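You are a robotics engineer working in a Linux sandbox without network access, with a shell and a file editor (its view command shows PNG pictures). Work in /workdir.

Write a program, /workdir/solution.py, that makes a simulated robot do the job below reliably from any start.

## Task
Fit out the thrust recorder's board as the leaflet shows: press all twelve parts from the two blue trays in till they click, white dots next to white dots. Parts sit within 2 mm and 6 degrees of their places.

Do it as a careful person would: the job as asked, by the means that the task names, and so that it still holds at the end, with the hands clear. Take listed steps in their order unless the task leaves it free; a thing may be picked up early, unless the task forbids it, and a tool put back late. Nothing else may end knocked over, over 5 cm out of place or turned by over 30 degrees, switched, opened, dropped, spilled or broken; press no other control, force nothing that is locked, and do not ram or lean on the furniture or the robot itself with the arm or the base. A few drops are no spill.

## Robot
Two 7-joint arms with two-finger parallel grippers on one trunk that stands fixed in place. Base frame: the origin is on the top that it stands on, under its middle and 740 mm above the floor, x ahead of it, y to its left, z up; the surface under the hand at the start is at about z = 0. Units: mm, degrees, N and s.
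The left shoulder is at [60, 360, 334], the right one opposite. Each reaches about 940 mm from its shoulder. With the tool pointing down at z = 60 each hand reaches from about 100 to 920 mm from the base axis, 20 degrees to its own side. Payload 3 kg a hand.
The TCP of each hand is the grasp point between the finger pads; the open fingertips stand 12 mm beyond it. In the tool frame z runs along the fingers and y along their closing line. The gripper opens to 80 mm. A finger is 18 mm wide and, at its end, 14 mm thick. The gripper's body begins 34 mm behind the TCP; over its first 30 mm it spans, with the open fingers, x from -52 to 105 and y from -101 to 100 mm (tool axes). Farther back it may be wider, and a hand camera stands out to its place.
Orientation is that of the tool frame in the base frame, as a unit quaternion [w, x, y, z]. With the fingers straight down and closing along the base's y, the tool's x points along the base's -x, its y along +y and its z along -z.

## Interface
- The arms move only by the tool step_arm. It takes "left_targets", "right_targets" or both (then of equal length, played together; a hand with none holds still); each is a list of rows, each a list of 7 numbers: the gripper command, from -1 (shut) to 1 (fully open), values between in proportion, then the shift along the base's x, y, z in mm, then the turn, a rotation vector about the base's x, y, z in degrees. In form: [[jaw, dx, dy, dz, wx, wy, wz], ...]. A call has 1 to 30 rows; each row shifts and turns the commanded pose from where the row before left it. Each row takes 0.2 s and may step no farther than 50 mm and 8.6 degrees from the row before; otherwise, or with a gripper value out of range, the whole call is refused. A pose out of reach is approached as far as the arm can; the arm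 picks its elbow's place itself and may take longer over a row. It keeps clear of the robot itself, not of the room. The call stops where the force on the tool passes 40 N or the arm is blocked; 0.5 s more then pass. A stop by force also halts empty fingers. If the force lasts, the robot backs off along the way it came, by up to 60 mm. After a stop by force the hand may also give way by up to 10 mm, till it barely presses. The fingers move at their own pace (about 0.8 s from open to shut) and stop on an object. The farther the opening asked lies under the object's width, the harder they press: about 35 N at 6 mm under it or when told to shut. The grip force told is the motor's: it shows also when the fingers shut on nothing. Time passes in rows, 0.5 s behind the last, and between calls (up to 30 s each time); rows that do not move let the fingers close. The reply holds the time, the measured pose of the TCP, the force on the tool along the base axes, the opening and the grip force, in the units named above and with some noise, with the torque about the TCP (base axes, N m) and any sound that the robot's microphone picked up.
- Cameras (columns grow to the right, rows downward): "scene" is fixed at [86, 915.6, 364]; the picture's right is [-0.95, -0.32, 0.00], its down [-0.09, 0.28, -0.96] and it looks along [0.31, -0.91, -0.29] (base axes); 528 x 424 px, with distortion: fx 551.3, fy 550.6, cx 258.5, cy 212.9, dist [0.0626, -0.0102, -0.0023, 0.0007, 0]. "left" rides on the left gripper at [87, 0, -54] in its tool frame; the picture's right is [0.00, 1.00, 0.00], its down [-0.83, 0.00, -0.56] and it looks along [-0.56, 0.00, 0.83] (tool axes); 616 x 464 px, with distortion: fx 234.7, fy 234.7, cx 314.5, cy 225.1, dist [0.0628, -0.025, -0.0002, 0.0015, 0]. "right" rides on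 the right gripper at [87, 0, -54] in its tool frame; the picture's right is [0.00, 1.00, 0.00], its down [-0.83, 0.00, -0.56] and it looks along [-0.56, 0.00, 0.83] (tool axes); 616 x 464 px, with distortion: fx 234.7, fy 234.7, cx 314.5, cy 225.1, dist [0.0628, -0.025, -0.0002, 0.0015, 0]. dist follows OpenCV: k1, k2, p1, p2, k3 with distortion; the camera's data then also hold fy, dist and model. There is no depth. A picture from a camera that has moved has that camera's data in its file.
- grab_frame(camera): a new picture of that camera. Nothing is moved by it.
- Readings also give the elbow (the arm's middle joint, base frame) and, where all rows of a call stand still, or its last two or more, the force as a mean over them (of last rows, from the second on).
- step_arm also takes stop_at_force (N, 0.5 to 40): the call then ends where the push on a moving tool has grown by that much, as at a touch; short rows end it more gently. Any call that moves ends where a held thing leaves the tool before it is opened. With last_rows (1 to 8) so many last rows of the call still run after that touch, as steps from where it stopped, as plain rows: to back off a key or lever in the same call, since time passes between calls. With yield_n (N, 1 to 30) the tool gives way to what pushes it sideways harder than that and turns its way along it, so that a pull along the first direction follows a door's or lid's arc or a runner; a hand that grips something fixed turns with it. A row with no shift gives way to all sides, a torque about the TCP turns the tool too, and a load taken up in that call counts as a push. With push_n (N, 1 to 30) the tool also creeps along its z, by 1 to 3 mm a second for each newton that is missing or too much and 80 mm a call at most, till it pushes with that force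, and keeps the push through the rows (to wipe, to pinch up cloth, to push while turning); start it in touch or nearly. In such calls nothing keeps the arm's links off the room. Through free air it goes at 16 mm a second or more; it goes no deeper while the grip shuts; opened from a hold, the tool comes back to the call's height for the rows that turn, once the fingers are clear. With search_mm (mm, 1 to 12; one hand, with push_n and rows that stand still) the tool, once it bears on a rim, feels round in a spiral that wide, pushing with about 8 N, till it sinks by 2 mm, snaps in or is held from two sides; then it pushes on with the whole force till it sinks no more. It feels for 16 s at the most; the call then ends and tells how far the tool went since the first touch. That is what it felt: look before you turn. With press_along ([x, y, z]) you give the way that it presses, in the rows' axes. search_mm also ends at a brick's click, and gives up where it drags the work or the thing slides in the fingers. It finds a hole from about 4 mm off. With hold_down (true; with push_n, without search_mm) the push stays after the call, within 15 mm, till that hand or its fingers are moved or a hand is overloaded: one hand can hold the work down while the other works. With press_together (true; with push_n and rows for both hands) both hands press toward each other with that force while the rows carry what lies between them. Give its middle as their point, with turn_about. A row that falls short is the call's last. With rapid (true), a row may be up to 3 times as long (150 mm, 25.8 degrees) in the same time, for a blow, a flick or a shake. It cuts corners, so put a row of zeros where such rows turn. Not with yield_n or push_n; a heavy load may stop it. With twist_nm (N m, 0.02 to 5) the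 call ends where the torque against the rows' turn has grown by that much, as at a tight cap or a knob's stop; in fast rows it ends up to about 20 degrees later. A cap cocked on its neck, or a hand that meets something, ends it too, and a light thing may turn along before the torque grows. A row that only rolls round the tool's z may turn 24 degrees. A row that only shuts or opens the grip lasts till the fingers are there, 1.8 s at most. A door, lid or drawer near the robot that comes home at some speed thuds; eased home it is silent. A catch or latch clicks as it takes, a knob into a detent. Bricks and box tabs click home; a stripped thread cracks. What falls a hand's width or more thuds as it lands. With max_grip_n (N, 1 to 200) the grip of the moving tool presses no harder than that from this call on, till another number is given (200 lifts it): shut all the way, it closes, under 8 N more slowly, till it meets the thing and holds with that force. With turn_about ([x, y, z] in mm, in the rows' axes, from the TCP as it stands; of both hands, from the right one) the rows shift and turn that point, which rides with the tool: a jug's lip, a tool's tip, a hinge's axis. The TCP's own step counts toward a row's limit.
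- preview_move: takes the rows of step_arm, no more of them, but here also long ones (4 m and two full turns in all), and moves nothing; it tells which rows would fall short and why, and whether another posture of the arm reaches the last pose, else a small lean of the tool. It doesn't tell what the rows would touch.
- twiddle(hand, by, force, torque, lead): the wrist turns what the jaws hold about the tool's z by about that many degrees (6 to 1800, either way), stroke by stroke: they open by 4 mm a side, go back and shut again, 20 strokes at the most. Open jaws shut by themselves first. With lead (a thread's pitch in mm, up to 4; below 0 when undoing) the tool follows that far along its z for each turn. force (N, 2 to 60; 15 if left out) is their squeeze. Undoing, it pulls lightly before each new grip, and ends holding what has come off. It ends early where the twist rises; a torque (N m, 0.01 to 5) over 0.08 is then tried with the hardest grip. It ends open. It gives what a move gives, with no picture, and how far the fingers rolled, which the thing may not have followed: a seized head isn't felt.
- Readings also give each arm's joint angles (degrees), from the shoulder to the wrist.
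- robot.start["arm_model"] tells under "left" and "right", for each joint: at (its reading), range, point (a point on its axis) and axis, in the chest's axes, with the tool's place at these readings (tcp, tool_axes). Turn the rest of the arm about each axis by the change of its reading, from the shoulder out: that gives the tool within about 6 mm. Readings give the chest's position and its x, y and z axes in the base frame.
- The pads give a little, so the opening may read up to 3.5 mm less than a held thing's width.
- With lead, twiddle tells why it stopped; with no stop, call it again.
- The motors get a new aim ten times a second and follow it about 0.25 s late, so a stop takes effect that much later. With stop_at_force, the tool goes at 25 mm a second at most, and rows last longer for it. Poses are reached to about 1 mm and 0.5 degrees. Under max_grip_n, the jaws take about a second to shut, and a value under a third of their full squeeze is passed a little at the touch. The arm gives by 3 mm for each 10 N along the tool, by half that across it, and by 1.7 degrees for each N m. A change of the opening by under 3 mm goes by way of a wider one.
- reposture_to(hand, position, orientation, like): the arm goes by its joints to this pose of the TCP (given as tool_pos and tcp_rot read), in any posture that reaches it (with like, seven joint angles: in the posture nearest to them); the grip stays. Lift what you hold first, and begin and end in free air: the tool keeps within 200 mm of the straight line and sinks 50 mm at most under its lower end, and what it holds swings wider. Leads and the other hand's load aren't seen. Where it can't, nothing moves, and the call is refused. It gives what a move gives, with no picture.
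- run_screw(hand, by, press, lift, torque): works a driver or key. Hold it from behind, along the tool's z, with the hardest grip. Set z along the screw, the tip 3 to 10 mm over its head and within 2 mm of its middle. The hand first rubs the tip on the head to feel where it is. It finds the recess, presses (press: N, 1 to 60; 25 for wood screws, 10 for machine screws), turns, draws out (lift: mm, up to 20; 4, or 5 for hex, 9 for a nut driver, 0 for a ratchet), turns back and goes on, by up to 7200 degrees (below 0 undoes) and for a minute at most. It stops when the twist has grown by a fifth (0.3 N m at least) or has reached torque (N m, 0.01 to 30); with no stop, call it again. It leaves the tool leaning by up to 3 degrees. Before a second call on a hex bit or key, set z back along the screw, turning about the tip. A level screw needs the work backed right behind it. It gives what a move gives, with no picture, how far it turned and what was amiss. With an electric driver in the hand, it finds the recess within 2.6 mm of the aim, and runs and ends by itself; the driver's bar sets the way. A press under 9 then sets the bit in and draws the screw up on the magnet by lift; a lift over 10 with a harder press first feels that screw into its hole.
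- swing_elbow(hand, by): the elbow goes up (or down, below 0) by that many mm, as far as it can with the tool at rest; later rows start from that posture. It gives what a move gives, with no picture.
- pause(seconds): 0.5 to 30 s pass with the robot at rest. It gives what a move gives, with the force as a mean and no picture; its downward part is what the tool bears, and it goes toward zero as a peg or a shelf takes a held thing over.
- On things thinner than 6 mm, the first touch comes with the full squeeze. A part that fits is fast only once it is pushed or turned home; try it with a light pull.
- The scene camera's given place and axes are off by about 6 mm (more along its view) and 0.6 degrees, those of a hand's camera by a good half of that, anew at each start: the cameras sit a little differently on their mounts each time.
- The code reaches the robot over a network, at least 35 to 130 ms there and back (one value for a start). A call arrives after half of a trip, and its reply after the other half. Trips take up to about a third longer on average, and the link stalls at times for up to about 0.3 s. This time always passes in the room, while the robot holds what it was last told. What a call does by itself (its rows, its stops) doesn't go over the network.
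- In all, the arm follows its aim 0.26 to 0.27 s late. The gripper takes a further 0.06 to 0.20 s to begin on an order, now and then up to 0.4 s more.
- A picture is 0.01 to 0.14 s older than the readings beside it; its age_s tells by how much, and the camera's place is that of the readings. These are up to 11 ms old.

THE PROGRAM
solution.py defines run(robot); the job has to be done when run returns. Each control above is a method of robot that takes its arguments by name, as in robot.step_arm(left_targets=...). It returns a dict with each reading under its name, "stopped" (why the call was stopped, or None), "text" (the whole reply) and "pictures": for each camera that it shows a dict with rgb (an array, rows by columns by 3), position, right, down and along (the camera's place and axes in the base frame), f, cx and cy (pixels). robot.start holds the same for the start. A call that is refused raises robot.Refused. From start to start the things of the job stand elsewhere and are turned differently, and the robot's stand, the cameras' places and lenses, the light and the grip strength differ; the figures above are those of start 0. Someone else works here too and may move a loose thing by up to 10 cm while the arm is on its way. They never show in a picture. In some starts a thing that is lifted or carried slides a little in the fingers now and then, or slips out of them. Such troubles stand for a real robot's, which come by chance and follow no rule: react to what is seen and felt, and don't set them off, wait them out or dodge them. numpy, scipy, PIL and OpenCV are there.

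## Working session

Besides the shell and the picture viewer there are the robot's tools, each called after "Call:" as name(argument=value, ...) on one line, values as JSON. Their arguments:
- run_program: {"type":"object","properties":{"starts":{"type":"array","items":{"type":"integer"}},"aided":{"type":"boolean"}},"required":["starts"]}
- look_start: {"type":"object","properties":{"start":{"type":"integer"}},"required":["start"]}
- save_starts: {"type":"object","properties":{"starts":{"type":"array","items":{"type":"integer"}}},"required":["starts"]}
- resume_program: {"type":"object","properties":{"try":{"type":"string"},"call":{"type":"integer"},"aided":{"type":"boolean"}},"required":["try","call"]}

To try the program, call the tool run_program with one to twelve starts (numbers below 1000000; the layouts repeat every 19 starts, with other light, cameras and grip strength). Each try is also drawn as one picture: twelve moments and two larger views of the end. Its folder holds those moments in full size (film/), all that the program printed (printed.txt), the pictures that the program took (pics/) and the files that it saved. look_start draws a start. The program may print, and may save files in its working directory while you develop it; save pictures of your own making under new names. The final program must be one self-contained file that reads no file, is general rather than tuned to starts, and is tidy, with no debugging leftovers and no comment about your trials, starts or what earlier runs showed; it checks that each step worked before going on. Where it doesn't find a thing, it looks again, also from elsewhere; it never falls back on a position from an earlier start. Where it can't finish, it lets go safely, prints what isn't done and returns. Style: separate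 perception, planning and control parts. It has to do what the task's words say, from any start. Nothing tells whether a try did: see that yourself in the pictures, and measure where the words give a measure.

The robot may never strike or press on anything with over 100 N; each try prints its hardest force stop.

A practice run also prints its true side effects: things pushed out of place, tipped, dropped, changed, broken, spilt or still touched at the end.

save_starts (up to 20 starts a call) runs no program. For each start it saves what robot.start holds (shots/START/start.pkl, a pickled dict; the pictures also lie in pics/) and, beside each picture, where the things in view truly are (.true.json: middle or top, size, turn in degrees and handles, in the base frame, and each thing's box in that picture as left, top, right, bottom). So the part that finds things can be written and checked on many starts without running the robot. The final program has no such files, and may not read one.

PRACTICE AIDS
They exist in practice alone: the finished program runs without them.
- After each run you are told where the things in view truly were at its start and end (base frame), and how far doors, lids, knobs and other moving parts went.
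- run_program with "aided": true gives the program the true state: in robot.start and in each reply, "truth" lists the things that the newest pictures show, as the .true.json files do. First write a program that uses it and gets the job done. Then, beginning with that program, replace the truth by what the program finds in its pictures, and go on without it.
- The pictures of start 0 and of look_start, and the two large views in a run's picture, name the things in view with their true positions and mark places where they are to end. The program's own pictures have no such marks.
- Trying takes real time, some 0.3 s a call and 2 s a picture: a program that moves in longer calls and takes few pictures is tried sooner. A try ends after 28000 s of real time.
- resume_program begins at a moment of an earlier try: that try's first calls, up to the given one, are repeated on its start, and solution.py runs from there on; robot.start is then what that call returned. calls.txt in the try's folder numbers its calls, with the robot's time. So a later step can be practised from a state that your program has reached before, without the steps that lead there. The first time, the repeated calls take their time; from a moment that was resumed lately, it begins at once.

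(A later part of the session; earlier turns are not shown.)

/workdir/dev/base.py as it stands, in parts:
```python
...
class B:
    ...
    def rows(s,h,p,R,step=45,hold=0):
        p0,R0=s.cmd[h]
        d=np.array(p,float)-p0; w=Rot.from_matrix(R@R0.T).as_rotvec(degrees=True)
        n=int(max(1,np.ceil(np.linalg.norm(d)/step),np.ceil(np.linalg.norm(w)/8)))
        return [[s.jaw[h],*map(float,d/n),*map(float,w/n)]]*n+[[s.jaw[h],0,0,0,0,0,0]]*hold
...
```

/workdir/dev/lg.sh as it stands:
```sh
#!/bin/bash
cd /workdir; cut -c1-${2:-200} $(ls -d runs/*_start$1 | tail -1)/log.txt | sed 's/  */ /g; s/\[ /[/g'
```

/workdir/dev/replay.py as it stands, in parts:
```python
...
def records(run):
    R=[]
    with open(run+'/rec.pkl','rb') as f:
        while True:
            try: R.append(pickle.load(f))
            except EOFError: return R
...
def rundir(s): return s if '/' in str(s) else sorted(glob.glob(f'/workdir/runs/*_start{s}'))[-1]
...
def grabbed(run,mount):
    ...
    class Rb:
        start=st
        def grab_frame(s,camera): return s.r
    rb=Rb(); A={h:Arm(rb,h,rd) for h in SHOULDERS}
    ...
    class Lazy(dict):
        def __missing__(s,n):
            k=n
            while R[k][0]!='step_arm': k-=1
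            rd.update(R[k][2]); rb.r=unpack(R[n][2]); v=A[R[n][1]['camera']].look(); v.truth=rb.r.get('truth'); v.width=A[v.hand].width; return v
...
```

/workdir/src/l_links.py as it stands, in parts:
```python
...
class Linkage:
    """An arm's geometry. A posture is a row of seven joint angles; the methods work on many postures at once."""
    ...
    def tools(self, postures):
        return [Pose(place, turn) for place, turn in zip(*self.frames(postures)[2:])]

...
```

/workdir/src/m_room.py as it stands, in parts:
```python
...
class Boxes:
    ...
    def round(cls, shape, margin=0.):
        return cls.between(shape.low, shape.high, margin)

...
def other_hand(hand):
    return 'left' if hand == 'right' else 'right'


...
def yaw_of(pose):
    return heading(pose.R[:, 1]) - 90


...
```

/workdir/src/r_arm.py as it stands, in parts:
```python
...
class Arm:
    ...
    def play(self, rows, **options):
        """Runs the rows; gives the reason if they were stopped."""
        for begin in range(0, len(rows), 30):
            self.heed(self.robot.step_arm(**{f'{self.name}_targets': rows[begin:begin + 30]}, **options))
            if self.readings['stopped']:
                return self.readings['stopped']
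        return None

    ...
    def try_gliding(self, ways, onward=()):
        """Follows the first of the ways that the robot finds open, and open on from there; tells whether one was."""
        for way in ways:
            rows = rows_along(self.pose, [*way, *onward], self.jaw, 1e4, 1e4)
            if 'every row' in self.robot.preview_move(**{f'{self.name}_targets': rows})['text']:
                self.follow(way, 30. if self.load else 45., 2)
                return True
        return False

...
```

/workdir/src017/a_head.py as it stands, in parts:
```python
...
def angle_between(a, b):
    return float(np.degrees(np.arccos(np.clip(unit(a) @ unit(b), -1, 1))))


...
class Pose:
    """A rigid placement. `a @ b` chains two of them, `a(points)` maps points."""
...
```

```bash
cd /workdir/dev; export OMP_NUM_THREADS=1; cat > t_stop.py <<'E'
from replay import *
np.set_printoptions(precision=0,suppress=True,linewidth=220)
B=sys.argv[1]
def pose(r,h): return Pose(r[h+'_tool_pos'],Rotation.from_quat(np.roll(r[h+'_tcp_rot'],-1)).as_matrix())
for run in sorted(glob.glob(f'/workdir/runs/{B}_*')):
    R=records(run); last=R[0][2]; st=last; chest=Pose(st['chest position'],np.transpose(st['chest axes']))
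    for i,(n,k,r) in enumerate(R):
        if not isinstance(r,dict) or 'left_tool_pos' not in r: continue
        if r.get('stopped') and ('limit' in r['stopped'] or 'block' in r['stopped']) and n=='reposture_to':
            h=k['hand']; L=Linkage(st['arm_model'][h],chest); q0,q1,q=np.array(last[h+'_joint angles']),np.array(k['like']),np.array(r[h+'_joint angles'])
            f=(q-q0)@(q1-q0)/((q1-q0)@(q1-q0)); off=q-q0-f*(q1-q0)
            print(run[-7:],i,h,'from',q0,'to',q1,'at',q,'f%.2f'%f,'off',off); 
            print('      tool',pose(last,h).p,'->',np.array(k['position']),'at',pose(r,h).p,'dir',(pose(r,h).R[:,2]*10),'F',np.array(r[h+'_ft_force']),'elbow',np.array(r[h+'_elbow']),'other',pose(r,other_hand(h)).p)
        last={**last,**r}
E
python3 t_stop.py 019
```

```text
start58 133 right from [  3.   0. -18. 130.  -8.  83. -12.] to [ 27.   9.  -7. 104. -20.  48. -60.] at [ 15.   7.  -4. 111. -18.  57. -46.] f0.72 off [-5. -0.  6. -0. -1. -1. -0.]
      tool [ 432. -491.  246.] -> [ 699. -162.  390.] at [ 661. -282.  338.] dir [  2.  -2. -10.] F [-7.  0.  3.] elbow [ 179. -335.  639.] other [349. 351. 660.]
start58 663 left from [ 37.  73.  66.  73. -65.  73. -76.] to [  43.   48.   32.  109.  -30.   55. -107.] at [  39.   52.   40.  102.  -36.   59. -103.] f0.81 off [-3. -0.  1. -0.  0.  0. -2.]
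      tool [ 239. -357.  110.] -> [ 196. -154.   -4.] at [ 201. -205.   22.] dir [ -1.   3. -10.] F [ 2. -1.  3.] elbow [248. 138. 482.] other [ 350. -349.  659.]
start60 253 right from [  94.   28.  -94.  164.   60.   32. -145.] to [-14.  30.  -0. 164.  -2.  35. -28.] at [ 51.  29. -56. 164.  35.  34. -97.] f0.40 off [-0.  0.  0. -0.  0.  0.  0.]
      tool [ 381. -441.  109.] -> [ 177. -393.  -30.] at [ 268. -477.   23.] dir [-5. -0. -9.] F [0. 0. 5.] elbow [ 238. -252.  587.] other [350. 350. 659.]
start60 378 right from [-138.   26.   95.  164.  -56.   31.   57.] to [-48.  25.   5. 161. -92.  -0.   7.] at [-72.  23.  31. 162. -79.   8.  18.] f0.72 off [ 1. -2.  1.  1.  3. -0. -2.]
      tool [ 351. -517.  110.] -> [ 297. -441.   -7.] at [ 329. -440.   15.] dir [ -0.   1. -10.] F [ 1. -1. -0.] elbow [ 159. -524.  599.] other [350. 349. 659.]
start60 440 right from [-138.   26.   96.  164.  -56.   31.   56.] to [-56.  22.  14. 161. -62.  15. -38.] at [-86.  23.  43. 162. -60.  20. -11.] f0.67 off [-2.  0.  2. -0.  1.  0. -4.]
      tool [ 351. -516.  110.] -> [ 288. -497.   -9.] at [ 316. -477.   17.] dir [ -1.   1. -10.] F [-4. -2.  6.] elbow [ 130. -535.  600.] other [350. 350. 660.]
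start62 282 right from [102.  27. -90. 165.  43.  23.  61.] to [ 43.  18. -24. 167.  21.  19.  -4.] at [ 63.  19. -47. 167.  25.  20.  17.] f0.67 off [ 0. -2. -1.  1. -3. -0. -0.]
      tool [ 396. -402.  110.] -> [ 292. -327.    5.] at [ 316. -364.   24.] dir [-3. -2. -9.] F [0. 2. 3.] elbow [ 187. -252.  618.] other [350. 350. 660.]
start62 340 right from [106.  27. -91. 166.  43.  24.  63.] to [ 47.  17. -26. 168.  21.  20.  -6.] at [ 70.  21. -51. 167.  29.  21.  22.] f0.61 off [ 0.  0.  0.  0. -1. -0.  0.]
      tool [ 391. -389.  109.] -> [ 284. -323.    7.] at [ 313. -366.   26.] dir [-3. -2. -9.] F [-0.  1.  1.] elbow [ 177. -231.  610.] other [349. 350. 660.]
start62 506 left from [ 51.  36.   5. 106.  -4.  27.  -2.] to [ 31.  49.  37. 113. -46.  35. -71.] at [ 39.  42.  23. 110. -29.  31. -42.] f0.58 off [ 0. -1. -1. -0. -1. -0. -0.]
      tool [ 442. -206.  111.] -> [ 268. -193.   10.] at [ 345. -194.   32.] dir [  0.  -0. -10.] F [ 0. -1.  0.] elbow [248. 165. 515.] other [ 350. -351.  659.]
start66 355 left from [  54.   13.   -2.  140.    1.   27. -132.] to [ 30.  33.  36. 133. -26.  51. -53.] at [ 39.  24.  21. 135. -16.  43. -81.] f0.64 off [ 0. -1. -1. -0.  0.  0.  1.]
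      tool [366. -22. 111.] -> [205. -19.  24.] at [266. -20.  44.] dir [-1.  3. -9.] F [-1.  1.  1.] elbow [196. 209. 592.] other [ 350. -350.  660.]
start66 543 right from [60. 52. 20. 73. -2. 71. 46.] to [ 59.  45.  14. 103.   3.  60.  -5.] at [58. 49. 17. 91. -4. 65. 18.] f0.56 off [-2.  1.  1.  2. -5.  0.  0.]
      tool [213. 320. 110.] -> [194. 172.   8.] at [218. 223.  29.] dir [-3. -3. -9.] F [ 0. -1.  1.] elbow [196. -99. 478.] other [350. 349. 660.]
start66 600 right from [60. 53. 20. 72. -2. 71. 46.] to [ 59.  46.  14. 102.   3.  60.  -5.] at [ 58.  44.  16. 101.   3.  61.  -4.] f0.97 off [-1. -1.  1. -1. -0.  1. -0.]
      tool [214. 323. 110.] -> [195. 174.   8.] at [196. 190.  29.] dir [-3. -3. -9.] F [-0. -1. -0.] elbow [ 190. -112.  506.] other [350. 350. 659.]
start68 682 left from [ 93.  29. -95. 171.  54.  20.  40.] to [ 37.  16. -24. 169.  53.  14. -46.] at [ 34.  14. -24. 170.  59.  12. -47.] f1.02 off [-2. -1. -1.  1.  6. -1.  0.]
      tool [332. 504. 111.] -> [297. 370.  14.] at [293. 384.  20.] dir [ -2.  -1. -10.] F [-1.  1.  5.] elbow [202. 306. 622.] other [ 350. -350.  660.]
start68 686 left from [ 121.   34. -111.  173.   54.   46.  -41.] to [ 67.  22. -29. 164.  34.  29. -66.] at [ 74.  19. -52. 170.  47.  28. -70.] f0.79 off [-4. -5. -5.  4.  8. -5. -9.]
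      tool [302. 388. 110.] -> [254. 261.  -1.] at [264. 340.  22.] dir [-4.  0. -9.] F [-1.  0.  1.] elbow [162. 234. 617.] other [ 350. -350.  660.]
start68 690 left from [ 134.   32. -114.  173.   39.   53.  -66.] to [ 74.  21. -31. 164.  27.  33. -78.] at [ 85.  18. -52. 170.  32.  32. -81.] f0.79 off [-2. -4. -3.  4.  3. -5. -5.]
      tool [268. 339. 110.] -> [237. 244.   5.] at [246. 306.  25.] dir [-4.  2. -9.] F [0. 0. 0.] elbow [138. 220. 618.] other [ 350. -350.  660.]
start68 694 left from [ 145.   27. -114.  171.   28.   55.  -80.] to [ 80.  18. -31. 163.  21.  34. -85.] at [ 88.  16. -45. 167.  23.  32. -86.] f0.86 off [-1. -3. -2.  4.  1. -5. -2.]
      tool [254. 303. 110.] -> [235. 212.  15.] at [243. 252.  26.] dir [-4.  3. -9.] F [0. 0. 0.] elbow [125. 220. 623.] other [ 350. -350.  660.]
start68 1028 right from [ 73.  21.   0. 126.  -1.  32.  77.] to [ 26.  19.   0. 123.  10.  38.  64.] at [ 36.  20.   1. 124.   7.  37.  67.] f0.78 off [-0.  0.  0. -0. -0.  0. -0.]
      tool [222. 172. 112.] -> [565. -96. 145.] at [508. -15. 137.] dir [ -0.   1. -10.] F [-0.  1. -0.] elbow [ 209. -252.  604.] other [350. 349. 660.]
start68 1299 left from [ 68.  20. -11. 133.  -7.  16.  36.] to [ 39.  46.  33. 126. -27.  52.  47.] at [ 59.  29.   4. 130. -15.  30.  40.] f0.35 off [ 1.  0. -0. -0. -0.  1.  0.]
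      tool [ 362. -106.  109.] -> [143. -35. -36.] at [284. -78.  21.] dir [  0.   2. -10.] F [2. 0. 6.] elbow [174. 165. 571.] other [ 351. -349.  659.]
start74 468 left from [  -1.   31.   49.  138.  129.  -30. -159.] to [  3.   1.  22. 117.  64.  37. -75.] at [  1.   6.  28. 121.  74.  24. -89.] f0.83 off [-1.  0.  2.  0. -1. -1.  1.]
      tool [334. 150.  64.] -> [629.  51. 419.] at [628.  44. 342.] dir [ 4. -7. -6.] F [-0. -0.  0.] elbow [169. 321. 640.] other [ 349. -350.  660.]
start74 925 right from [  92.   25.  -96.  164.   56.   30. -150.] to [ 43.  16. -13. 161.  20.  27. -89.] at [ 47.  14. -20. 163.  20.  24. -91.] f0.93 off [ 1. -3. -2.  2. -2. -3.  2.]
      tool [ 375. -459.  109.] -> [ 304. -235.   14.] at [ 314. -259.   23.] dir [-3. -1. -9.] F [1. 1. 2.] elbow [ 183. -272.  622.] other [351. 349. 660.]
start75 177 left from [-30.  10.  -0. 118. -17.  83. -23.] to [  1.  36.  45. 136. -33.  58.  10.] at [ -1.  32.  38. 134. -31.  62.   7.] f0.88 off [ 1. -0. -1. -0. -0.  1.  1.]
      tool [432. 643. 246.] -> [290.  86.  23.] at [356. 141.  33.] dir [-4.  5. -8.] F [-2. -2.  8.] elbow [287. 315. 566.] other [ 350. -350.  660.]
start75 760 left from [ 147.   30. -104.  172.   63.   33. -170.] to [  71.   14.  -51.  169.    8.   35. -108.] at [  91.   18.  -65.  170.   22.   34. -124.] f0.74 off [-0. -0.  0.  0. -0. -1. -1.]
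      tool [322. 250. 110.] -> [256. 337.  35.] at [262. 333.  41.] dir [-4.  3. -9.] F [ 0.  0. -1.] elbow [134. 228. 622.] other [ 349. -350.  660.]
start75 1046 left from [  15.   15.  -69.  152. -148.  -26.   97.] to [ -70.   30.   17.  162. -102.   20.   62.] at [ -14.   22.  -40.  157. -125.   -9.   79.] f0.37 off [ 2.  1. -3.  1.  5. -1. -5.]
      tool [243. 543. 110.] -> [219. 478. -37.] at [234. 538.  29.] dir [ -1.   1. -10.] F [0. 2. 7.] elbow [218. 451. 604.] other [ 350. -350.  660.]
```

```bash
cd /workdir; dev/lg.sh 70 190 | sed -n '/===== FUSE/,/===== CURRENT/p;/===== RELAY/,/===== POWER/p' | grep -v "recognise" | head -120
```

```text
 228 ===== FUSE t=315 cpu=89
 240 pick right [445.2 -175.5 20.8] y-1 t12 in part [-1.9 0. 20.6] open 13 cost 1.0
 241 refit 3v [0. -0.1 -0.3 -0.1] s3.8 TRUE d[0.1 0.4 -0.4] dyaw -1 tilt 0 
 243 ease_in short -0.1 off [-0.2 -0.6 0.1] F [-0.6 -0.3 0.2] 
 245 grip w 4.3/5.0 F [-0.8 -0.4 0.1] 
 253 fit_grip [0.1 -0.1 0. -0. 0.1 0.8] marks [0, 0] TRUE d[0.2 -0.4 -0.2] dyaw -1 tilt 0 
 253 follow_board True 0.29 [0.1 -0.5 -0.1 0. ] 
 266 heard: snap
 268 press True h-0.4 [370.8 -116. 40.7] y-268 t12 6.3/1 5.7/1 5.2/1 4.5/2 3.7/5 2.7/6 2.1/8 0.8/7 -0.4/8 -0.4/0 side [-0.3 -0.1] F [-1. 0.] 
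 271 refit 1v [0. -0.1 0. -0.2] s2.6 TRUE d[-0.1 -0.5 0.7] dyaw -1 tilt 0 
 271 ===== CURRENT t=371 cpu=95
 496 ===== RELAY t=678 cpu=142
 518 pick left [297.2 -324. 24.7] y-82 t0 in part [0. 0. 20.5] open 27 cost 0.5
 519 refit 3v [0.1 0. -0. 0.1] s5.0 TRUE d[0.2 0.1 0.4] dyaw -0 tilt 0 
 523 ease_in short 0.1 off [0.9 0.2 -0.1] F [-0.3 0.3 0.8] 
 525 grip w 18.1/19.0 F [0.2 -0.1 0. ] 
 532 fit_grip [0.3 0.1 0. 0. 0.1 0.6] marks [-9, -49] TRUE d[0.2 -0.1 -0.2] dyaw -1 tilt 1 
 532 follow_board True 0.54 [0.3 -0.3 0.2 0.1] 
 543 heard: snap
 545 press True h-0.1 [326.9 -75. 40.5] y-178 t0 7.0/-0 5.7/0 5.0/2 4.3/3 4.0/4 3.3/5 3.1/10 2.9/13 2.6/14 -0.0/11 -0.1/12 -0.0/3 side [-0.3 0.5] F [-3. -5.] 
 548 refit 1v [-0.1 -0.2 -0. 0.5] s4.0 TRUE d[0.1 -0.3 0.1] dyaw -0 tilt 0 
 548 ===== BUZZER t=746 cpu=150
 567 heard: pop
 580 pick right [237.5 114.4 23. ] y-126 t0 in part [2.1 -2.1 18.5] open 22 cost 0.8
 581 refit 3v [0. 0.2 -0.2 -0.3] s4.3 TRUE d[-0.2 0.2 -0.2] dyaw 0 tilt 0 
 587 ease_in short -0.2 off [1.5 -0.2 0.2] F [0. 1. 0.] 
 589 grip w 12.9/14.0 F [0.5 0.4 0.2] 
 596 fit_grip [-0.8 -0.3 0. 0. 0.1 1.5] marks [252, -178] TRUE d[-1.1 -0.3 -0.4] dyaw -1 tilt 0 
 596 follow_board True 0.38 [-0.4 1.1 0.1 0. ] 
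 608 heard: snap
 610 press True h0.1 [277.1 -42.8 38.3] y48 t0 6.6/0 5.7/-0 4.2/-1 3.2/-1 1.9/0 1.0/-0 0.1/1 0.1/6 0.1/-1 side [-0.5 -0.6] F [2. -4.] 
 613 refit 1v [0.1 -0.4 0. -3.7] s0.4 TRUE d[0. -0.4 0.3] dyaw -4 tilt 0 
 613 ===== DISPLAY t=842 cpu=169
 628 pick right [278.8 115.1 21.7] y-90 t0 in part [3. -0. 17.7] open 34 cost 0.8
 629 refit 3v [0.2 -0.2 -0.1 -0.2] s5.5 TRUE d[0. -0.1 -0.4] dyaw -0 tilt 0 
 635 ease_in short -0.7 off [-0.5 -0.9 0.7] F [0.1 0. -0.2] 
 637 grip w 24.6/26.0 F [0.5 -0.2 -0.1] 
 644 fit_grip [-0.8 0.1 0. 0. 0.1 0.2] marks [242, 122] TRUE d[-0.7 0.3 -0.5] dyaw -0 tilt 0 
 644 follow_board True 0.59 [-0.1 -0.3 0.1 -0. ] 
 656 heard: snap
 658 press True h-0.0 [279.9 11.4 36.9] y-269 t0 6.3/-0 5.6/0 4.3/4 3.7/5 3.2/5 2.9/6 2.3/8 0.4/7 -0.0/9 -0.0/2 side [-0.5 -0.1] F [1. 1.] 
 661 refit 1v [0.1 0. 0. -0.2] s3.2 TRUE d[-0.2 0.7 -0.4] dyaw -1 tilt 0 
 661 ===== MOTOR t=909 cpu=178
 667 pick right [269.3 217.6 17.2] y-203 t0 in part [0. -6.9 2.5] open 29 cost 0.0
 668 refit 3v [-0.1 -0.1 0.2 0.2] s4.1 TRUE d[-0.5 0.5 0.5] dyaw -0 tilt 90 
 674 ease_in short -0.8 off [0.1 -0.9 0.8] F [0.7 -0.1 0.5] 
 676 grip w 19.9/21.0 F [0.1 0.3 -0.4] 
 677 hand_over [400. 0. 140.] [400. 17.7 157.7] y-90 t45
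 683 fit_grip [-0.6 -0. 0. -0. 0.1 -0.4] marks [1051, 0] TRUE d[-1.1 -0.2 -0.2] dyaw 0 tilt 45 
 693 fit_offered [0.2 2.7 0.2 0.8 0.4 0.4] facing 0 dot 475 TRUE d[0.4 3.3 1.2] dyaw 1 tilt 45 
 695 ease_in short 0.5 off [-0.1 -0.5 -0.5] F [-0.3 0.3 0.4] 
 697 grip w 19.7/21.0 F [1.7 -0.6 -0.5] 
 707 fit_grip [2.3 0. 0. 0.1 0.3 0.6] marks [-92, -772] TRUE d[4. 0. -3.1] dyaw -0 tilt 1 
 707 follow_board True 0.50 [0.1 -0.2 0.3 0.1] 
 725 press False h2.5 [324.8 -118.6 45.4] y-178 t0 6.9/-0 6.1/1 4.7/-0 4.7/0 3.0/1 2.9/5 2.8/8 2.6/10 2.5/14 2.5/15 2.5/17 2.5/19 2.7/4 side [0.8 2.5] F [-5. -2.] 
 726 is_held_down False [-0.3 1.6 -0.6] 
 730 fit_grip [-0.4 0.1 0. 0.1 0.2 0.2] marks [-77, -813] TRUE d[3.1 0.5 -3. ] dyaw -1 tilt 1 
 730 follow_board True 0.49 [0.2 0.2 0.1 0. ] 
 747 press False h2.5 [325.6 -118.3 45.4] y-178 t1 6.2/0 5.1/0 4.1/1 2.9/0 2.7/3 2.6/8 2.7/9 2.7/13 2.6/15 2.5/18 2.5/17 2.5/21 2.8/4 side [0.1 2.1] F [-3. -1.] 
 748 is_held_down False [-0.4 0.5 0.8] 
 749 !!! SETBACK in seat the terminal plug does not go in as it is held
 752 fit_grip [-0.3 0.1 0. -0. 0. -0.4] marks [269, -707] TRUE d[2.2 0.2 -3.3] dyaw -0 tilt 1 
 754 stop row 7 (left hand): TOUCH
 756 put_down [211. -74. 13.] 
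 762 make_safe done 
 796 follow_board True 0.59 [-0.1 0.2 -0.1 0.1] 
 796 note_all leaflet [470. -62. 0.] trays [[315.0, 194.0], [326.0, -319.0]]
 knob[392, -401] ampl[208, -375] ampl[222, -63] knob[10, 54]? knob[10, -53]? knob[76, 265]? (10s)
 796 ===== MOTOR t=1067 cpu=199
 807 REFUSED reposture_to it found no way there; nothing moved
 817 REFUSED reposture_to it found no way there; nothing moved
 818 !!! SETBACK in swing the left hand did not get where it was sent (out of reach)
 825 make_safe done 
 858 follow_board True 0.60 [0.1 -0.6 -0.1 -0. ] 
 858 note_all leaflet [470. -62. 0.] trays [[316.0, 195.0], [332.0, -288.0]]
 knob[400, -368] ampl[208, -376] ampl[222, -62] knob[10, -52]? knob[10, 55]? knob[76, 265]? (10s)
 858 ===== MOTOR t=1148 cpu=221
 869 REFUSED reposture_to it found no way there; nothing moved
 879 pick left [209.1 -373.5 14.8] y-178 t12 in part [-1.9 -8.5 9.9] open 28 cost 5.0
 880 refit 3v [-0.1 -0.1 0.6 -0. ] s1.9 TRUE d[0.2 0.3 0.8] dyaw -0 tilt 90 
 884 ease_in short 0.4 off [0.8 0.1 -0.5] F [0. -0.6 -0.5] 
 886 grip w 19.0/19.8 F [-0.2 0.8 0.8] 
 893 fit_grip [0. 0.2 0. -0. 0.1 -0.1] marks [1063, 0] TRUE d[0.7 -0.2 -1.3] dyaw -0 tilt 90 
 895 stop row 7 (left hand): TOUCH
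 897 put_down [211. 8. 7.] 
 897 ===== MOTOR t=1219 cpu=233
 918 pick right [203.4 6.8 13. ] y2 t0 in part [0. -6.9 2.5] open 29 cost 0.0
 919 refit 1v [0. 0.1 0. -0. ] s3.7 TRUE d[0.8 0.2 0.1] dyaw -0 tilt 90 
 922 ease_in short 0.4 off [-0.9 -0. -0.4] F [0.2 -0.9 -0.3] 
 924 grip w 20.2/21.0 F [0.5 -0.6 0. ] 
 925 hand_over [400. 0. 140.] [400. 17.7 157.7] y-90 t45
 928 REFUSED reposture_to it found no way there; nothing moved
 929 REFUSED reposture_to it found no way there; nothing moved
 930 REFUSED reposture_to it found no way there; nothing moved
 931 REFUSED reposture_to it found no way there; nothing moved
 932 REFUSED reposture_to it found no way there; nothing moved
 933 REFUSED reposture_to it found no way there; nothing moved
 937 fit_grip [-0.9 -0.1 0. -0. 0.1 -0.6] marks [1169, 0] TRUE d[-1.1 -0.3 0.3] dyaw 0 tilt 45 
 947 fit_offered [0.1 0.2 -0.1 0.6 0.2 0.2] facing 0 dot 544 TRUE d[0.4 1.1 0.6] dyaw 1 tilt 45 
 951 ease_in short -1.0 off [-0.8 -0.7 1. ] F [-0.2 0.1 0.3] 
 953 grip w 20.0/21.0 F [2.5 -0.1 0.2] 
 963 fit_grip [0.6 0.1 0. 0. 0.2 0.4] marks [-104, -852] TRUE d[1. 0.4 -1.3] dyaw -0 tilt 1 
 963 follow_board True 0.49 [-0.2 0.3 0.3 -0. ] 
 976 heard: snap
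 978 press True h1.0 [325.8 -118.4 44. ] y-178 t0 7.5/1 6.5/2 5.5/2 5.0/5 4.5/4 4.0/8 2.8/10 1.3/7 1.0/9 1.0/2 side [0.3 0.8] F [1. -2.] 
 981 refit 1v [-0.7 -0.5 0. 1.2] s1.9 TRUE d[-0.7 0.1 -0.3] dyaw 2 tilt 1 
 981 ===== POWER t=1326 cpu=244
```

```bash
cd /workdir/dev; export OMP_NUM_THREADS=1; cat > t_calls.py <<'E'
from replay import *
np.set_printoptions(precision=0,suppress=True,linewidth=220)
def pose(r,h): return Pose(r[h+'_tool_pos'],Rotation.from_quat(np.roll(r[h+'_tcp_rot'],-1)).as_matrix())
R=records(rundir(sys.argv[1])); a,b=int(sys.argv[2]),int(sys.argv[3])
for i in range(a,b+1):
    n,k,r=R[i]; h=k.get('hand') or k.get('camera') or [x for x in k if 'targets' in x][0][:-8]
    s=f'{i} {n[:7]} {h[0]} '
    if n=='reposture_to': s+=f"to {np.array(k['position'])} like {np.array(k['like'])} "
    if n in('step_arm','preview_move'): rows=np.array(k[h+'_targets']); s+=f"{len(rows)}r sum {rows[:,1:].sum(0)} jaw {(rows[-1,0]+1)*40:.0f} "
    if isinstance(r,str): s+='REFUSED'
    elif n=='preview_move': s+='ok' if 'every row' in r['text'] else r['text'][-260:]
    elif n!='grab_frame':
        p=pose(r,h); s+=f"-> {p.p} y{yaw_of(p):.0f} t{angle_between(-p.R[:,2],Z):.0f} q {np.array(r[h+'_joint angles'])} w{r[h+'_gripper_width']:.1f} F{np.array(r[h+'_ft_force'])} {(r['stopped'] or '')[:60]} "+' '.join(l for l in r['text'].split('\n') if l.startswith('heard'))
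    print(s.replace('  ',' ').replace('  ',' '))
E
python3 t_calls.py 70 564 570; python3 t_calls.py 70 815 819; cd ..; grep -h "heard" runs/019_*/log.txt | awk '{print $3,$4,$5,$6}' | sort | uniq -c; grep -c REFUSED runs/019_*/log.txt
```

```text
564 preview r 1r sum [ 0. 0. 49. 0. 0. 0.] jaw 23 ok
565 step_ar r 4r sum [ 0. 0. 49. 0. 0. 0.] jaw 23 -> [ 395. -393. 109.] y60 t0 q [ -4. -5. -2. 168. -0. 18. -65.] w22.8 F[ 0. -0. -0.] 
566 repostu r to [ 304. -187. 38.] like [ 9. 16. 26. 154. -25. 42. -53.] -> [ 304. -187. 38.] y-251 t28 q [ 9. 16. 26. 154. -26. 42. -53.] w22.8 F[ 0. -0. -0.] 
567 repostu r to [184. 142. 110.] like [ 27. 34. 55. 125. -57. 59. -30.] -> [185. 142. 110.] y-210 t20 q [ 28. 33. 54. 125. -56. 59. -31.] w22.8 F[0. 0. 0.] heard: pop
568 preview r 1r sum [ -1. 0. -51. 0. 0. -0.] jaw 23 ok
569 step_ar r 4r sum [ -1. 0. -51. 0. 0. -0.] jaw 23 -> [183. 141. 58.] y-210 t20 q [ 33. 39. 48. 123. -62. 56. -26.] w22.8 F[-0. 0. 0.] 
570 grab_fr r 
815 preview l 1r sum [ 0. 0. 54. 0. 0. 0.] jaw 27 ok
816 step_ar l 4r sum [ 0. 0. 54. 0. 0. 0.] jaw 27 -> [ 212. -373. 111.] y-180 t12 q [ 45. 67. 51. 67. -38. 67. -89.] w26.7 F[-0. 0. -0.] 
817 repostu l to [ 210. -292. -8.] like [56. 64. 23. 72. -2. 66. -7.] REFUSED
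818 repostu l to [ 253. -272. 16.] like [ 39. 69. 44. 73. -27. 73. 6.] -> [ 253. -277. 28.] y-73 t26 q [ 40. 68. 43. 73. -26. 73. 5.] w25.6 F[-0. -6. 21.] 
819 step_ar l 6r sum [ 5. -3. 41. 0. 0. 0.] jaw 27 -> [ 258. -275. 57.] y-73 t26 q [ 39. 65. 44. 74. -24. 75. 5.] w26.6 F[ 0. 0. -0.] 
      2 pop   
    136 snap   
runs/019_start57/log.txt:6
runs/019_start58/log.txt:7
runs/019_start59/log.txt:6
runs/019_start60/log.txt:13
runs/019_start62/log.txt:8
runs/019_start64/log.txt:7
runs/019_start65/log.txt:15
runs/019_start66/log.txt:20
runs/019_start68/log.txt:4
runs/019_start70/log.txt:13
runs/019_start74/log.txt:11
runs/019_start75/log.txt:11
```

```bash
cd /workdir; dev/lg.sh 66 170 | sed -n '/===== CLOCK/,$p' | grep -v "recognise\|follow_board\|^ [a-z]" | head -90
```

```text
 441 ===== CLOCK t=603 cpu=124
 448 pv right 1: the arm would meet the robot's body; short by 14.0 mm and 3.0 degrees; no clear posture from here
 449 pv right 2: the arm would meet the robot's body; short by 12.0 mm and 3.0 degrees; no clear posture from here
 452 REFUSED reposture_to it found no way there; nothing moved
 453 REFUSED reposture_to it found no way there; nothing moved
 455 REFUSED reposture_to it found no way there; nothing moved
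 456 pv right 1: the arm would meet the other arm; short by 29.0 mm and 0.0 degrees; no clear posture from here
 457 pv right 1: the arm would meet the other arm; short by 15.0 mm and 0.0 degrees; no clear posture from here
 461 pv right 1: the arm would meet the robot's body; short by 47.0 mm and 0.0 degrees; no clear posture from here
 461 try_travel NO right [211.2 257.2 65.6] y-90 t0 
 463 REFUSED reposture_to it found no way there; nothing moved
 475 REFUSED reposture_to it found no way there; nothing moved
 477 pv left 3: the arm would meet the robot's body; short by 10.0 mm and 0.0 degrees; another posture of the arm)
 477 try_travel NO left [178.1 295.5 65.2] y-1 t60 
 485 drag right [165.1 295.8 26.6] y-1 t60 [14. -24.25 0. ]
 486 refit 3v [0. 0. 0.1 0.1] s5.4 TRUE d[0.2 0.2 0.7] dyaw 1 tilt 0 
 493 stop row 1 (right hand): TOUCH
 494 ease_in short 2.8 off [2.2 0.2 -1.9] F [0.2 -1.2 0.3] 
 532 note_all leaflet [464. 76. 0.] trays [[315.0, -215.0], [325.0, 280.0]]
 532 ===== CLOCK t=701 cpu=149
 543 stop ght hand): the force on the tool passed its limit at 40 N (the readings are from after the stop)
 543 !!! SETBACK in swing the right hand did not get where it was sent (stopped (right hand): the force on the tool passed its limit at 40 N (the readings are from after 
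 550 make_safe done 
 585 swing [-16. -1. 4. 131. -6. 83. -9.] off [15. 0. -15. -0. -0. 0. 0.] 
 588 note_all leaflet [462. 73. 0.] trays [[315.0, -215.0], [325.0, 279.0]]
 588 ===== CLOCK t=777 cpu=165
 600 stop ght hand): the force on the tool passed its limit at 46 N (the readings are from after the stop)
 600 !!! SETBACK in swing the right hand did not get where it was sent (stopped (right hand): the force on the tool passed its limit at 46 N (the readings are from after 
 607 make_safe done 
 640 note_all leaflet [464. 78. 0.] trays [[315.0, -215.0], [262.0, 290.0]]
 640 ===== CLOCK t=842 cpu=184
 653 pv right 1: the arm would meet the robot's body; short by 14.0 mm and 0.0 degrees; no clear posture from here
 653 try_travel NO right [150. 244. 81.7] y-240 t12 
 664 !!! SETBACK in advance there is no way to take the clock module
 664 make_safe done 
 697 note_all leaflet [464. 75. 0.] trays [[315.0, -215.0], [263.0, 290.0]]
 697 ===== CLOCK t=928 cpu=212
 714 !!! SETBACK in advance there is no way to take the clock module
 714 make_safe done 
 749 swing [-16. -1. 4. 131. -6. 83. -9.] off [15. -0. -15. -0. -0. 0. 0.] 
 752 note_all leaflet [462. 73. 0.] trays [[315.0, -215.0], [263.0, 290.0]]
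 752 ===== CLOCK t=1010 cpu=238
 765 pv right 1: the arm would meet the robot's body; short by 15.0 mm and 0.0 degrees; no clear posture from here
 765 try_travel NO right [149.7 244.2 80.8] y-240 t12 
 776 !!! SETBACK in advance there is no way to take the clock module
 776 make_safe done 
 809 note_all leaflet [464. 77. 0.] trays [[315.0, -215.0], [262.0, 290.0]]
 809 ===== CLOCK t=1092 cpu=263
 822 pv right 1: the arm would meet the robot's body; short by 16.0 mm and 0.0 degrees; no clear posture from here
 822 try_travel NO right [149.4 244.2 80.5] y-240 t12 
 833 !!! SETBACK in advance there is no way to take the clock module
 833 !!! SETBACK in fit giving up on CLOCK
 833 ######## SKIPPING CLOCK
 833 make_safe done 
 833 ===== CPU t=1140 cpu=277
 846 pick left [346.3 297.9 21.7] y53 t0 in part [0. 0. 17.7] open 27 cost 0.0
 847 refit 3v [-0.1 0.1 0. 0.1] s5.2 TRUE d[0.2 -0.1 0.5] dyaw -1 tilt 0 
 849 ease_in short -0.6 off [-0.7 -1.6 0.6] F [0.5 0.3 0.3] 
 851 grip w 17.8/19.0 F [0.9 -0.8 0.6] 
 855 REFUSED reposture_to it found no way there; nothing moved
 856 REFUSED reposture_to it found no way there; nothing moved
 857 REFUSED reposture_to it found no way there; nothing moved
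 858 REFUSED reposture_to it found no way there; nothing moved
 859 REFUSED reposture_to it found no way there; nothing moved
 860 REFUSED reposture_to it found no way there; nothing moved
 861 REFUSED reposture_to it found no way there; nothing moved
 862 REFUSED reposture_to it found no way there; nothing moved
 863 REFUSED reposture_to it found no way there; nothing moved
 863 try_travel NO left [327.3 113. 63.2] y-93 t0 
 863 !!! SETBACK in seat the processor cannot be brought to its socket as it is held
 864 REFUSED reposture_to it found no way there; nothing moved
 865 REFUSED reposture_to it found no way there; nothing moved
 869 fit_grip [-0.4 0.1 0. 0. 0. 0.1] marks [549, -34] TRUE d[-0.5 0.2 -0. ] dyaw 0 tilt 0 
 871 stop row 7 (left hand): TOUCH
 873 put_down [189. 73. 7.] 
 877 make_safe done 
 910 note_all leaflet [464. 75. 0.] trays [[314.0, -215.0], [263.0, 290.0]]
 910 ===== CPU t=1229 cpu=303
 923 pick right [189.4 73.6 18. ] y87 t0 in part [0. 0. 17.7] open 27 cost 0.0
 924 refit 3v [-0. -0. -0. 0.] s4.7 TRUE d[0.4 -0.4 0.8] dyaw -0 tilt 0 
 930 ease_in short -0.4 off [0.9 1. 0.4] F [-0.1 -0.2 -0.6] 
 932 grip w 17.6/19.0 F [0.4 0.8 -0.5] 
 939 fit_grip [-0.5 -0.2 0. 0. 0. 0.5] marks [219, 59] TRUE d[-0.7 -0.6 -0.6] dyaw -0 tilt 1 
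 950 heard: snap
 952 press True h-0.2 [326.6 113.2 37.1] y88 t0 7.0/1 5.9/0 5.2/1 4.6/3 4.0/6 3.2/6 3.0/9 2.9/11 2.7/14 -0.1/8 -0.2/14 -0.2/4 side [-0.5 -0.2] F [7. -0.] 
 955 refit 1v [-0.3 0. 0. 0.1] s4.6 TRUE d[-0.4 -0.7 0.2] dyaw -1 tilt 0 
 955 ===== RELAY t=1303 cpu=313
 968 pick right [454.8 -254.1 20.7] y17 t0 in part [0. 0. 20.5] open 27 cost 0.5
 969 refit 3v [0. -0. 0. 0.2] s4.8 TRUE d[-0.2 -0.1 0.4] dyaw 1 tilt 0 
 973 ease_in short -0.8 off [-0.8 0.6 0.8] F [0.1 -0.8 -0.8] 
```

```bash
cd /workdir/dev; export OMP_NUM_THREADS=1; cat > t_ref.py <<'E'
from replay import *
np.set_printoptions(precision=0,suppress=True,linewidth=220)
B=sys.argv[1]; D=[]
def pose(r,h): return Pose(r[h+'_tool_pos'],Rotation.from_quat(np.roll(r[h+'_tcp_rot'],-1)).as_matrix())
for run in sorted(glob.glob(f'/workdir/runs/{B}_*')):
    R=records(run); last=R[0][2]; st=last; chest=Pose(st['chest position'],np.transpose(st['chest axes']))
    for i,(n,k,r) in enumerate(R):
        if n=='reposture_to':
            h=k['hand']; o=other_hand(h); D.append(dict(run=run[-2:],i=i,h=h,q0=np.array(last[h+'_joint angles']),q1=np.array(k['like']),qo=np.array(last[o+'_joint angles']),ok=isinstance(r,dict),q=np.array(r[h+'_joint angles']) if isinstance(r,dict) else None,model=st['arm_model'],chest=chest,w=last[h+'_gripper_width'],dt=r['t']-last['t'] if isinstance(r,dict) else 0))
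        if isinstance(r,dict) and 'left_tool_pos' in r: last={**last,**r}
for d in D: d['chest']=(d['chest'].p,d['chest'].R)
pickle.dump(D,open('swings.pkl','wb'))
print(len(D),sum(not d['ok'] for d in D))
seen=set()
for d in D:
    if d['ok']: continue
    L=Linkage(d['model'][d['h']],Pose(*d['chest'])); T=L.tools([d['q0'],d['q1']])
    if min(T[1].p[2],T[0].p[2])<60: continue
    key=tuple(np.r_[d['q0'],d['q1']].round(-1))
    if key in seen: continue
    seen.add(key); print(d['run'],d['i'],d['h'][0],d['q0'],d['q1'],T[0].p,T[1].p,'t%.0f'%angle_between(-T[1].R[:,2],Z))
E
python3 t_ref.py 019 | sed 's/  */ /g; s/\. / /g;s/\.\]/]/g'
```

```text
2349 121
57 724 l [ 35 4 6 146 98 32 -138] [ 55 17 1 134 -1 29 52] [400 20 160] [351 -70 110] t0
57 725 l [ 35 4 6 146 98 32 -138] [ 34 18 21 133 -13 30 61] [400 20 160] [351 -70 110] t0
57 726 l [ 35 4 6 146 98 32 -138] [ 81 19 -24 133 15 30 42] [400 20 160] [351 -70 110] t0
57 795 r [ 34 4 8 146 99 31 -138] [ 49 0 1 160 1 20 54] [400 -18 159] [306 -67 110] t0
57 796 r [ 34 4 8 146 99 31 -138] [ 29 1 20 160 0 20 54] [400 -18 159] [306 -67 110] t0
57 797 r [ 34 4 8 146 99 31 -138] [ 70 1 -20 160 1 20 53] [400 -18 159] [306 -67 110] t0
58 362 r [-53 -21 58 170 25 48 -77] [ 49 -27 -75 170 -59 31 -78] [ 287 -377 109] [ 351 -404 110] t0
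58 644 l [ 43 58 44 79 -42 61 -10] [ 49 57 39 75 -37 60 -84] [ 261 -337 107] [ 238 -359 110] t0
58 867 l [ 89 -17 -22 156 16 68 30] [-26 -27 -35 169 -19 99 10] [112 75 201] [ 78 464 208] t62
58 870 l [ 87 -30 -20 146 13 89 39] [-28 -41 -28 159 -18 121 11] [114 74 332] [ 78 483 319] t61
59 1381 r [ 22 -6 44 166 12 19 9] [ 37 8 6 144 98 31 -138] [221 -59 109] [400 -3 146] t45
59 1382 r [ 22 -6 44 166 12 19 9] [ 57 8 -15 144 99 34 -137] [221 -59 109] [400 -3 146] t45
59 1383 r [ 22 -6 44 166 12 19 9] [ 14 9 29 143 97 28 -139] [221 -59 109] [400 -3 146] t45
60 439 r [-138 26 96 164 -56 31 56] [-138 25 96 164 -56 31 -124] [ 351 -516 110] [ 351 -516 110] t0
60 955 r [ 65 11 1 140 -6 64 -2] [ 14 13 12 149 113 80 -164] [218 -44 111] [400 -3 200] t90
60 956 r [ 65 11 1 140 -6 64 -2] [ 36 13 -11 149 115 84 -163] [218 -44 111] [400 -3 200] t90
60 957 r [ 65 11 1 140 -6 64 -2] [ -7 15 32 148 111 76 -166] [218 -44 111] [400 -3 200] t90
60 960 r [ 64 -1 2 139 -6 77 -3] [ 14 13 12 149 113 80 -164] [217 -45 202] [400 -3 200] t90
60 961 r [ 64 -1 2 139 -6 77 -3] [ 36 13 -11 149 115 84 -163] [217 -45 202] [400 -3 200] t90
60 962 r [ 64 -1 2 139 -6 77 -3] [ -7 15 32 148 111 76 -166] [217 -45 202] [400 -3 200] t90
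60 1456 r [ 33 4 8 146 98 32 -138] [ 62 -3 -26 164 -4 19 33] [400 -18 158] [ 347 -146 110] t0
60 1457 r [ 33 4 8 146 98 32 -138] [ 12 -3 26 164 5 19 27] [400 -18 158] [ 347 -146 110] t0
60 1458 r [ 33 4 8 146 98 32 -138] [ 41 -3 -5 164 -1 19 31] [400 -18 158] [ 347 -146 110] t0
62 139 l [ 36 57 49 84 -27 70 57] [ 41 44 40 101 -23 47 13] [ 226 -280 110] [ 188 -282 109] t11
62 142 l [ 33 50 54 83 -24 78 57] [ 36 36 47 100 -17 55 11] [ 228 -279 200] [ 185 -282 205] t11
62 559 l [ 12 59 66 119 -85 40 -142] [ 31 57 55 105 -54 49 -98] [ 181 -241 110] [ 153 -263 62] t6
62 562 l [ 5 53 78 121 -74 46 -147] [ 26 51 63 106 -46 56 -101] [ 179 -240 202] [ 151 -265 151] t7
62 614 l [ 12 59 66 119 -85 40 -141] [ 28 54 55 108 -56 42 -102] [ 180 -241 111] [ 167 -275 90] t10
62 622 l [ -12 51 101 126 -61 57 -154] [ 13 41 77 108 -37 59 -106] [ 178 -195 332] [ 174 -260 282] t11
62 689 l [48 54 32 77 -8 61 74] [ 29 57 56 94 -54 60 43] [ 248 -332 112] [ 245 -290 110] t0
64 897 l [ 35 4 5 146 95 33 -136] [ 60 22 2 125 -2 33 73] [401 20 158] [ 318 -134 110] t0
64 898 l [ 35 4 5 146 95 33 -136] [ 39 24 23 125 -16 34 83] [401 20 158] [ 318 -134 110] t0
64 899 l [ 35 4 5 146 95 33 -136] [ 16 32 46 123 -37 40 97] [401 20 158] [ 318 -134 110] t0
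64 902 l [ 35 -2 6 148 88 34 -127] [ 60 12 3 124 -1 44 73] [400 18 200] [ 318 -134 200] t0
64 903 l [ 35 -2 6 148 88 34 -127] [ 36 13 27 124 -9 45 78] [400 18 200] [ 318 -134 200] t0
64 904 l [ 35 -2 6 148 88 34 -127] [ 7 21 57 123 -24 48 89] [400 18 200] [ 318 -134 200] t0
65 429 r [ 35 4 8 146 93 29 -131] [ 32 3 -0 156 -0 21 37] [401 -16 159] [ 402 -146 110] t0
65 430 r [ 35 4 8 146 93 29 -131] [ 53 3 -21 156 3 21 34] [401 -16 159] [ 402 -146 110] t0
65 431 r [ 35 4 8 146 93 29 -131] [ 11 3 21 156 -4 21 39] [401 -16 159] [ 402 -146 110] t0
65 771 l [ 36 54 46 87 -24 68 55] [ 40 48 52 100 -26 54 -21] [ 233 -271 110] [ 89 -289 139] t16
65 853 l [ 5 15 64 150 -31 26 43] [ 39 8 3 144 98 32 -138] [170 -51 112] [400 3 146] t45
65 854 l [ 5 15 64 150 -31 26 43] [ 61 8 -18 144 99 34 -137] [170 -51 112] [400 3 146] t45
65 855 l [ 5 15 64 150 -31 26 43] [ 18 8 24 144 98 29 -138] [170 -51 112] [400 3 146] t45
65 856 l [ 5 15 64 150 -31 26 43] [ 40 -1 3 146 89 31 -126] [170 -51 112] [400 3 200] t45
65 857 l [ 5 15 64 150 -31 26 43] [ 61 -1 -19 146 89 31 -126] [170 -51 112] [400 3 200] t45
65 858 l [ 5 15 64 150 -31 26 43] [ 18 -1 25 146 89 32 -126] [170 -51 112] [400 3 200] t45
65 966 r [-25 -5 49 136 -29 72 31] [-58 25 104 169 -56 30 58] [ 473 -272 251] [202 -93 110] t0
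65 1006 l [ 36 4 6 146 98 30 -136] [ 59 23 4 124 -3 33 61] [400 19 160] [ 314 -144 110] t0
65 1007 l [ 36 4 6 146 98 30 -136] [ 34 26 29 124 -22 35 74] [400 19 160] [ 314 -144 110] t0
65 1008 l [ 36 4 6 146 98 30 -136] [ 13 35 50 122 -42 42 87] [400 19 160] [ 314 -144 110] t0
66 241 l [ 39 56 44 81 -23 70 54] [ 49 43 31 99 -12 48 4] [ 244 -286 111] [ 190 -280 97] t13
66 244 l [ 37 49 48 80 -20 78 54] [46 35 35 98 -9 57 4] [ 244 -286 200] [ 190 -281 186] t12
66 247 l [ 38 44 52 68 -17 94 55] [46 27 37 89 -6 73 4] [ 244 -287 329] [ 187 -285 318] t11
66 402 r [ 14 12 47 154 -30 28 16] [-36 15 89 166 -64 8 25] [217 -20 75] [167 -31 110] t12
66 452 r [ 46 26 28 133 -41 7 -161] [ 69 32 7 108 -6 40 -190] [156 200 110] [211 257 110] t0
66 453 r [ 46 26 28 133 -41 7 -161] [ 51 36 27 107 -23 43 -179] [156 200 110] [211 257 110] t0
66 455 r [ 38 37 40 119 -44 30 -163] [ 31 47 51 105 -47 52 -166] [172 234 94] [211 257 110] t0
66 463 r [ 52 32 9 96 -3 46 -134] [ 69 34 8 106 11 37 -83] [407 246 195] [186 283 110] t12
66 475 l [ 2 -36 0 102 0 114 2] [ 20 3 -6 165 12 72 3] [350 349 660] [178 295 110] t60
66 855 l [ 60 17 -56 146 -148 -28 -151] [ -0 -3 44 163 6 19 -54] [347 297 109] [327 113 110] t0
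66 856 l [ 60 17 -56 146 -148 -28 -151] [ 84 -3 -43 163 -5 19 -46] [347 297 109] [327 113 110] t0
66 857 l [ 60 17 -56 146 -148 -28 -151] [ 27 -2 16 163 2 19 -51] [347 297 109] [327 113 110] t0
66 858 l [ 60 17 -56 146 -148 -28 -151] [ 7 -24 39 160 23 40 -67] [347 297 109] [327 113 200] t0
66 859 l [ 60 17 -56 146 -148 -28 -151] [ 77 -23 -38 161 -22 40 -34] [347 297 109] [327 113 200] t0
66 860 l [ 60 17 -56 146 -148 -28 -151] [ 29 -20 15 161 8 38 -56] [347 297 109] [327 113 200] t0
66 861 l [ 60 17 -56 146 -148 -28 -151] [ 34 -11 -13 148 -64 19 -109] [347 297 109] [518 157 272] t36
66 862 l [ 60 17 -56 146 -148 -28 -151] [ 68 -10 -43 148 -84 19 -92] [347 297 109] [494 125 246] t38
66 863 l [ 60 17 -56 146 -148 -28 -151] [ 45 -8 -22 148 -70 17 -104] [347 297 109] [505 143 247] t35
66 864 l [ 60 17 -56 146 -148 -28 -151] [ 81 -9 -18 171 -9 18 -21] [347 297 109] [190 73 110] t0
68 209 r [-21 32 91 164 -24 68 33] [ -4 22 48 163 1 70 17] [ 62 -175 111] [ 82 -245 90] t70
68 552 l [ 2 -36 0 102 -0 114 2] [ -6 -1 -1 156 -4 44 -4] [350 350 661] [381 409 110] t20
68 938 l [-19 15 58 158 17 34 -96] [-71 24 111 172 -55 29 -68] [261 115 67] [219 120 110] t1
68 980 r [ 64 31 7 110 20 48 56] [ 63 31 16 118 1 40 34] [219 220 110] [149 201 75] t11
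70 333 l [-42 -12 72 168 -7 63 -34] [ 81 -40 -74 173 -59 75 8] [229 335 111] [244 340 110] t33
70 336 l [-21 -37 54 167 5 82 -52] [-67 8 91 169 -20 89 -25] [226 336 200] [140 373 155] t76
70 337 l [-21 -37 54 167 5 82 -52] [ 70 -56 -52 171 -46 95 3] [226 336 200] [244 340 200] t33
70 928 r [ 58 2 11 158 0 20 66] [ 37 8 5 144 98 31 -138] [203 5 109] [400 -3 148] t45
70 929 r [ 58 2 11 158 0 20 66] [ 57 8 -15 144 99 34 -137] [203 5 109] [400 -3 148] t45
70 930 r [ 58 2 11 158 0 20 66] [ 14 9 29 143 97 28 -138] [203 5 109] [400 -3 148] t45
70 931 r [ 58 2 11 158 0 20 66] [ 37 -1 5 146 89 31 -126] [203 5 109] [400 -3 200] t45
70 932 r [ 58 2 11 158 0 20 66] [ 58 -1 -15 146 89 31 -126] [203 5 109] [400 -3 200] t45
70 933 r [ 58 2 11 158 0 20 66] [ 13 -1 29 146 89 32 -126] [203 5 109] [400 -3 200] t45
74 294 r [100 12 -71 160 9 9 45] [ 51 -11 -3 170 9 32 -161] [ 439 -210 110] [ 244 -144 110] t12
74 295 r [100 12 -71 160 9 9 45] [ 76 -12 -31 170 -3 31 -153] [ 439 -210 110] [ 244 -144 110] t12
74 452 l [ -35 18 71 152 141 -28 -195] [ 52 15 8 137 -4 28 -6] [304 245 109] [306 -76 110] t0
74 453 l [ -35 18 71 152 141 -28 -195] [ 75 15 -14 137 8 28 -14] [304 245 109] [306 -76 110] t0
74 454 l [ -35 18 71 152 141 -28 -195] [ 14 21 43 136 -28 31 11] [304 245 109] [306 -76 110] t0
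74 455 l [ -35 18 71 152 141 -28 -195] [ 51 3 9 136 -1 41 -8] [304 245 109] [306 -76 200] t0
74 456 l [ -35 18 71 152 141 -28 -195] [ 77 3 -16 136 1 41 -10] [304 245 109] [306 -76 200] t0
74 457 l [ -35 18 71 152 141 -28 -195] [ 3 6 57 136 -7 41 -3] [304 245 109] [306 -76 200] t0
74 458 l [ -35 18 71 152 141 -28 -195] [ 8 5 40 140 71 16 -103] [304 245 109] [433 -27 207] t36
74 459 l [ -35 18 71 152 141 -28 -195] [ 21 5 27 140 69 16 -101] [304 245 109] [431 -28 203] t34
74 460 l [ -35 18 71 152 141 -28 -195] [ -16 2 63 140 77 17 -107] [304 245 109] [446 -21 234] t39
75 533 r [ 17 13 6 150 112 84 -120] [63 39 -0 96 -0 45 79] [400 -18 199] [368 246 110] t0
75 534 r [ 17 13 6 150 112 84 -120] [ 45 41 21 96 -19 47 91] [400 -18 199] [368 246 110] t0
75 824 l [-16 -6 -6 168 -2 18 6] [ 67 18 -65 149 -143 -28 44] [373 484 110] [338 303 110] t0
75 829 l [-60 -17 61 167 21 46 -60] [ 70 -36 -80 171 -68 38 -50] [310 387 108] [338 303 110] t0
75 832 l [-49 -38 47 164 24 70 -68] [-86 8 86 167 -13 65 -63] [310 388 203] [199 363 94] t51
75 836 l [ 76 -17 -46 155 -102 13 27] [ 103 18 -44 140 -154 -29 111] [403 84 227] [190 67 110] t0
75 912 l [ 42 -8 28 170 12 18 -92] [ 67 18 -65 149 -144 -28 44] [191 66 110] [338 302 110] t0
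75 917 l [-80 24 110 169 -31 38 -65] [ -7 -26 22 144 -51 35 -65] [257 171 109] [550 273 409] t50
75 1286 l [-24 12 56 158 24 28 -41] [-85 22 108 170 -51 27 57] [326 132 75] [301 174 110] t0
```

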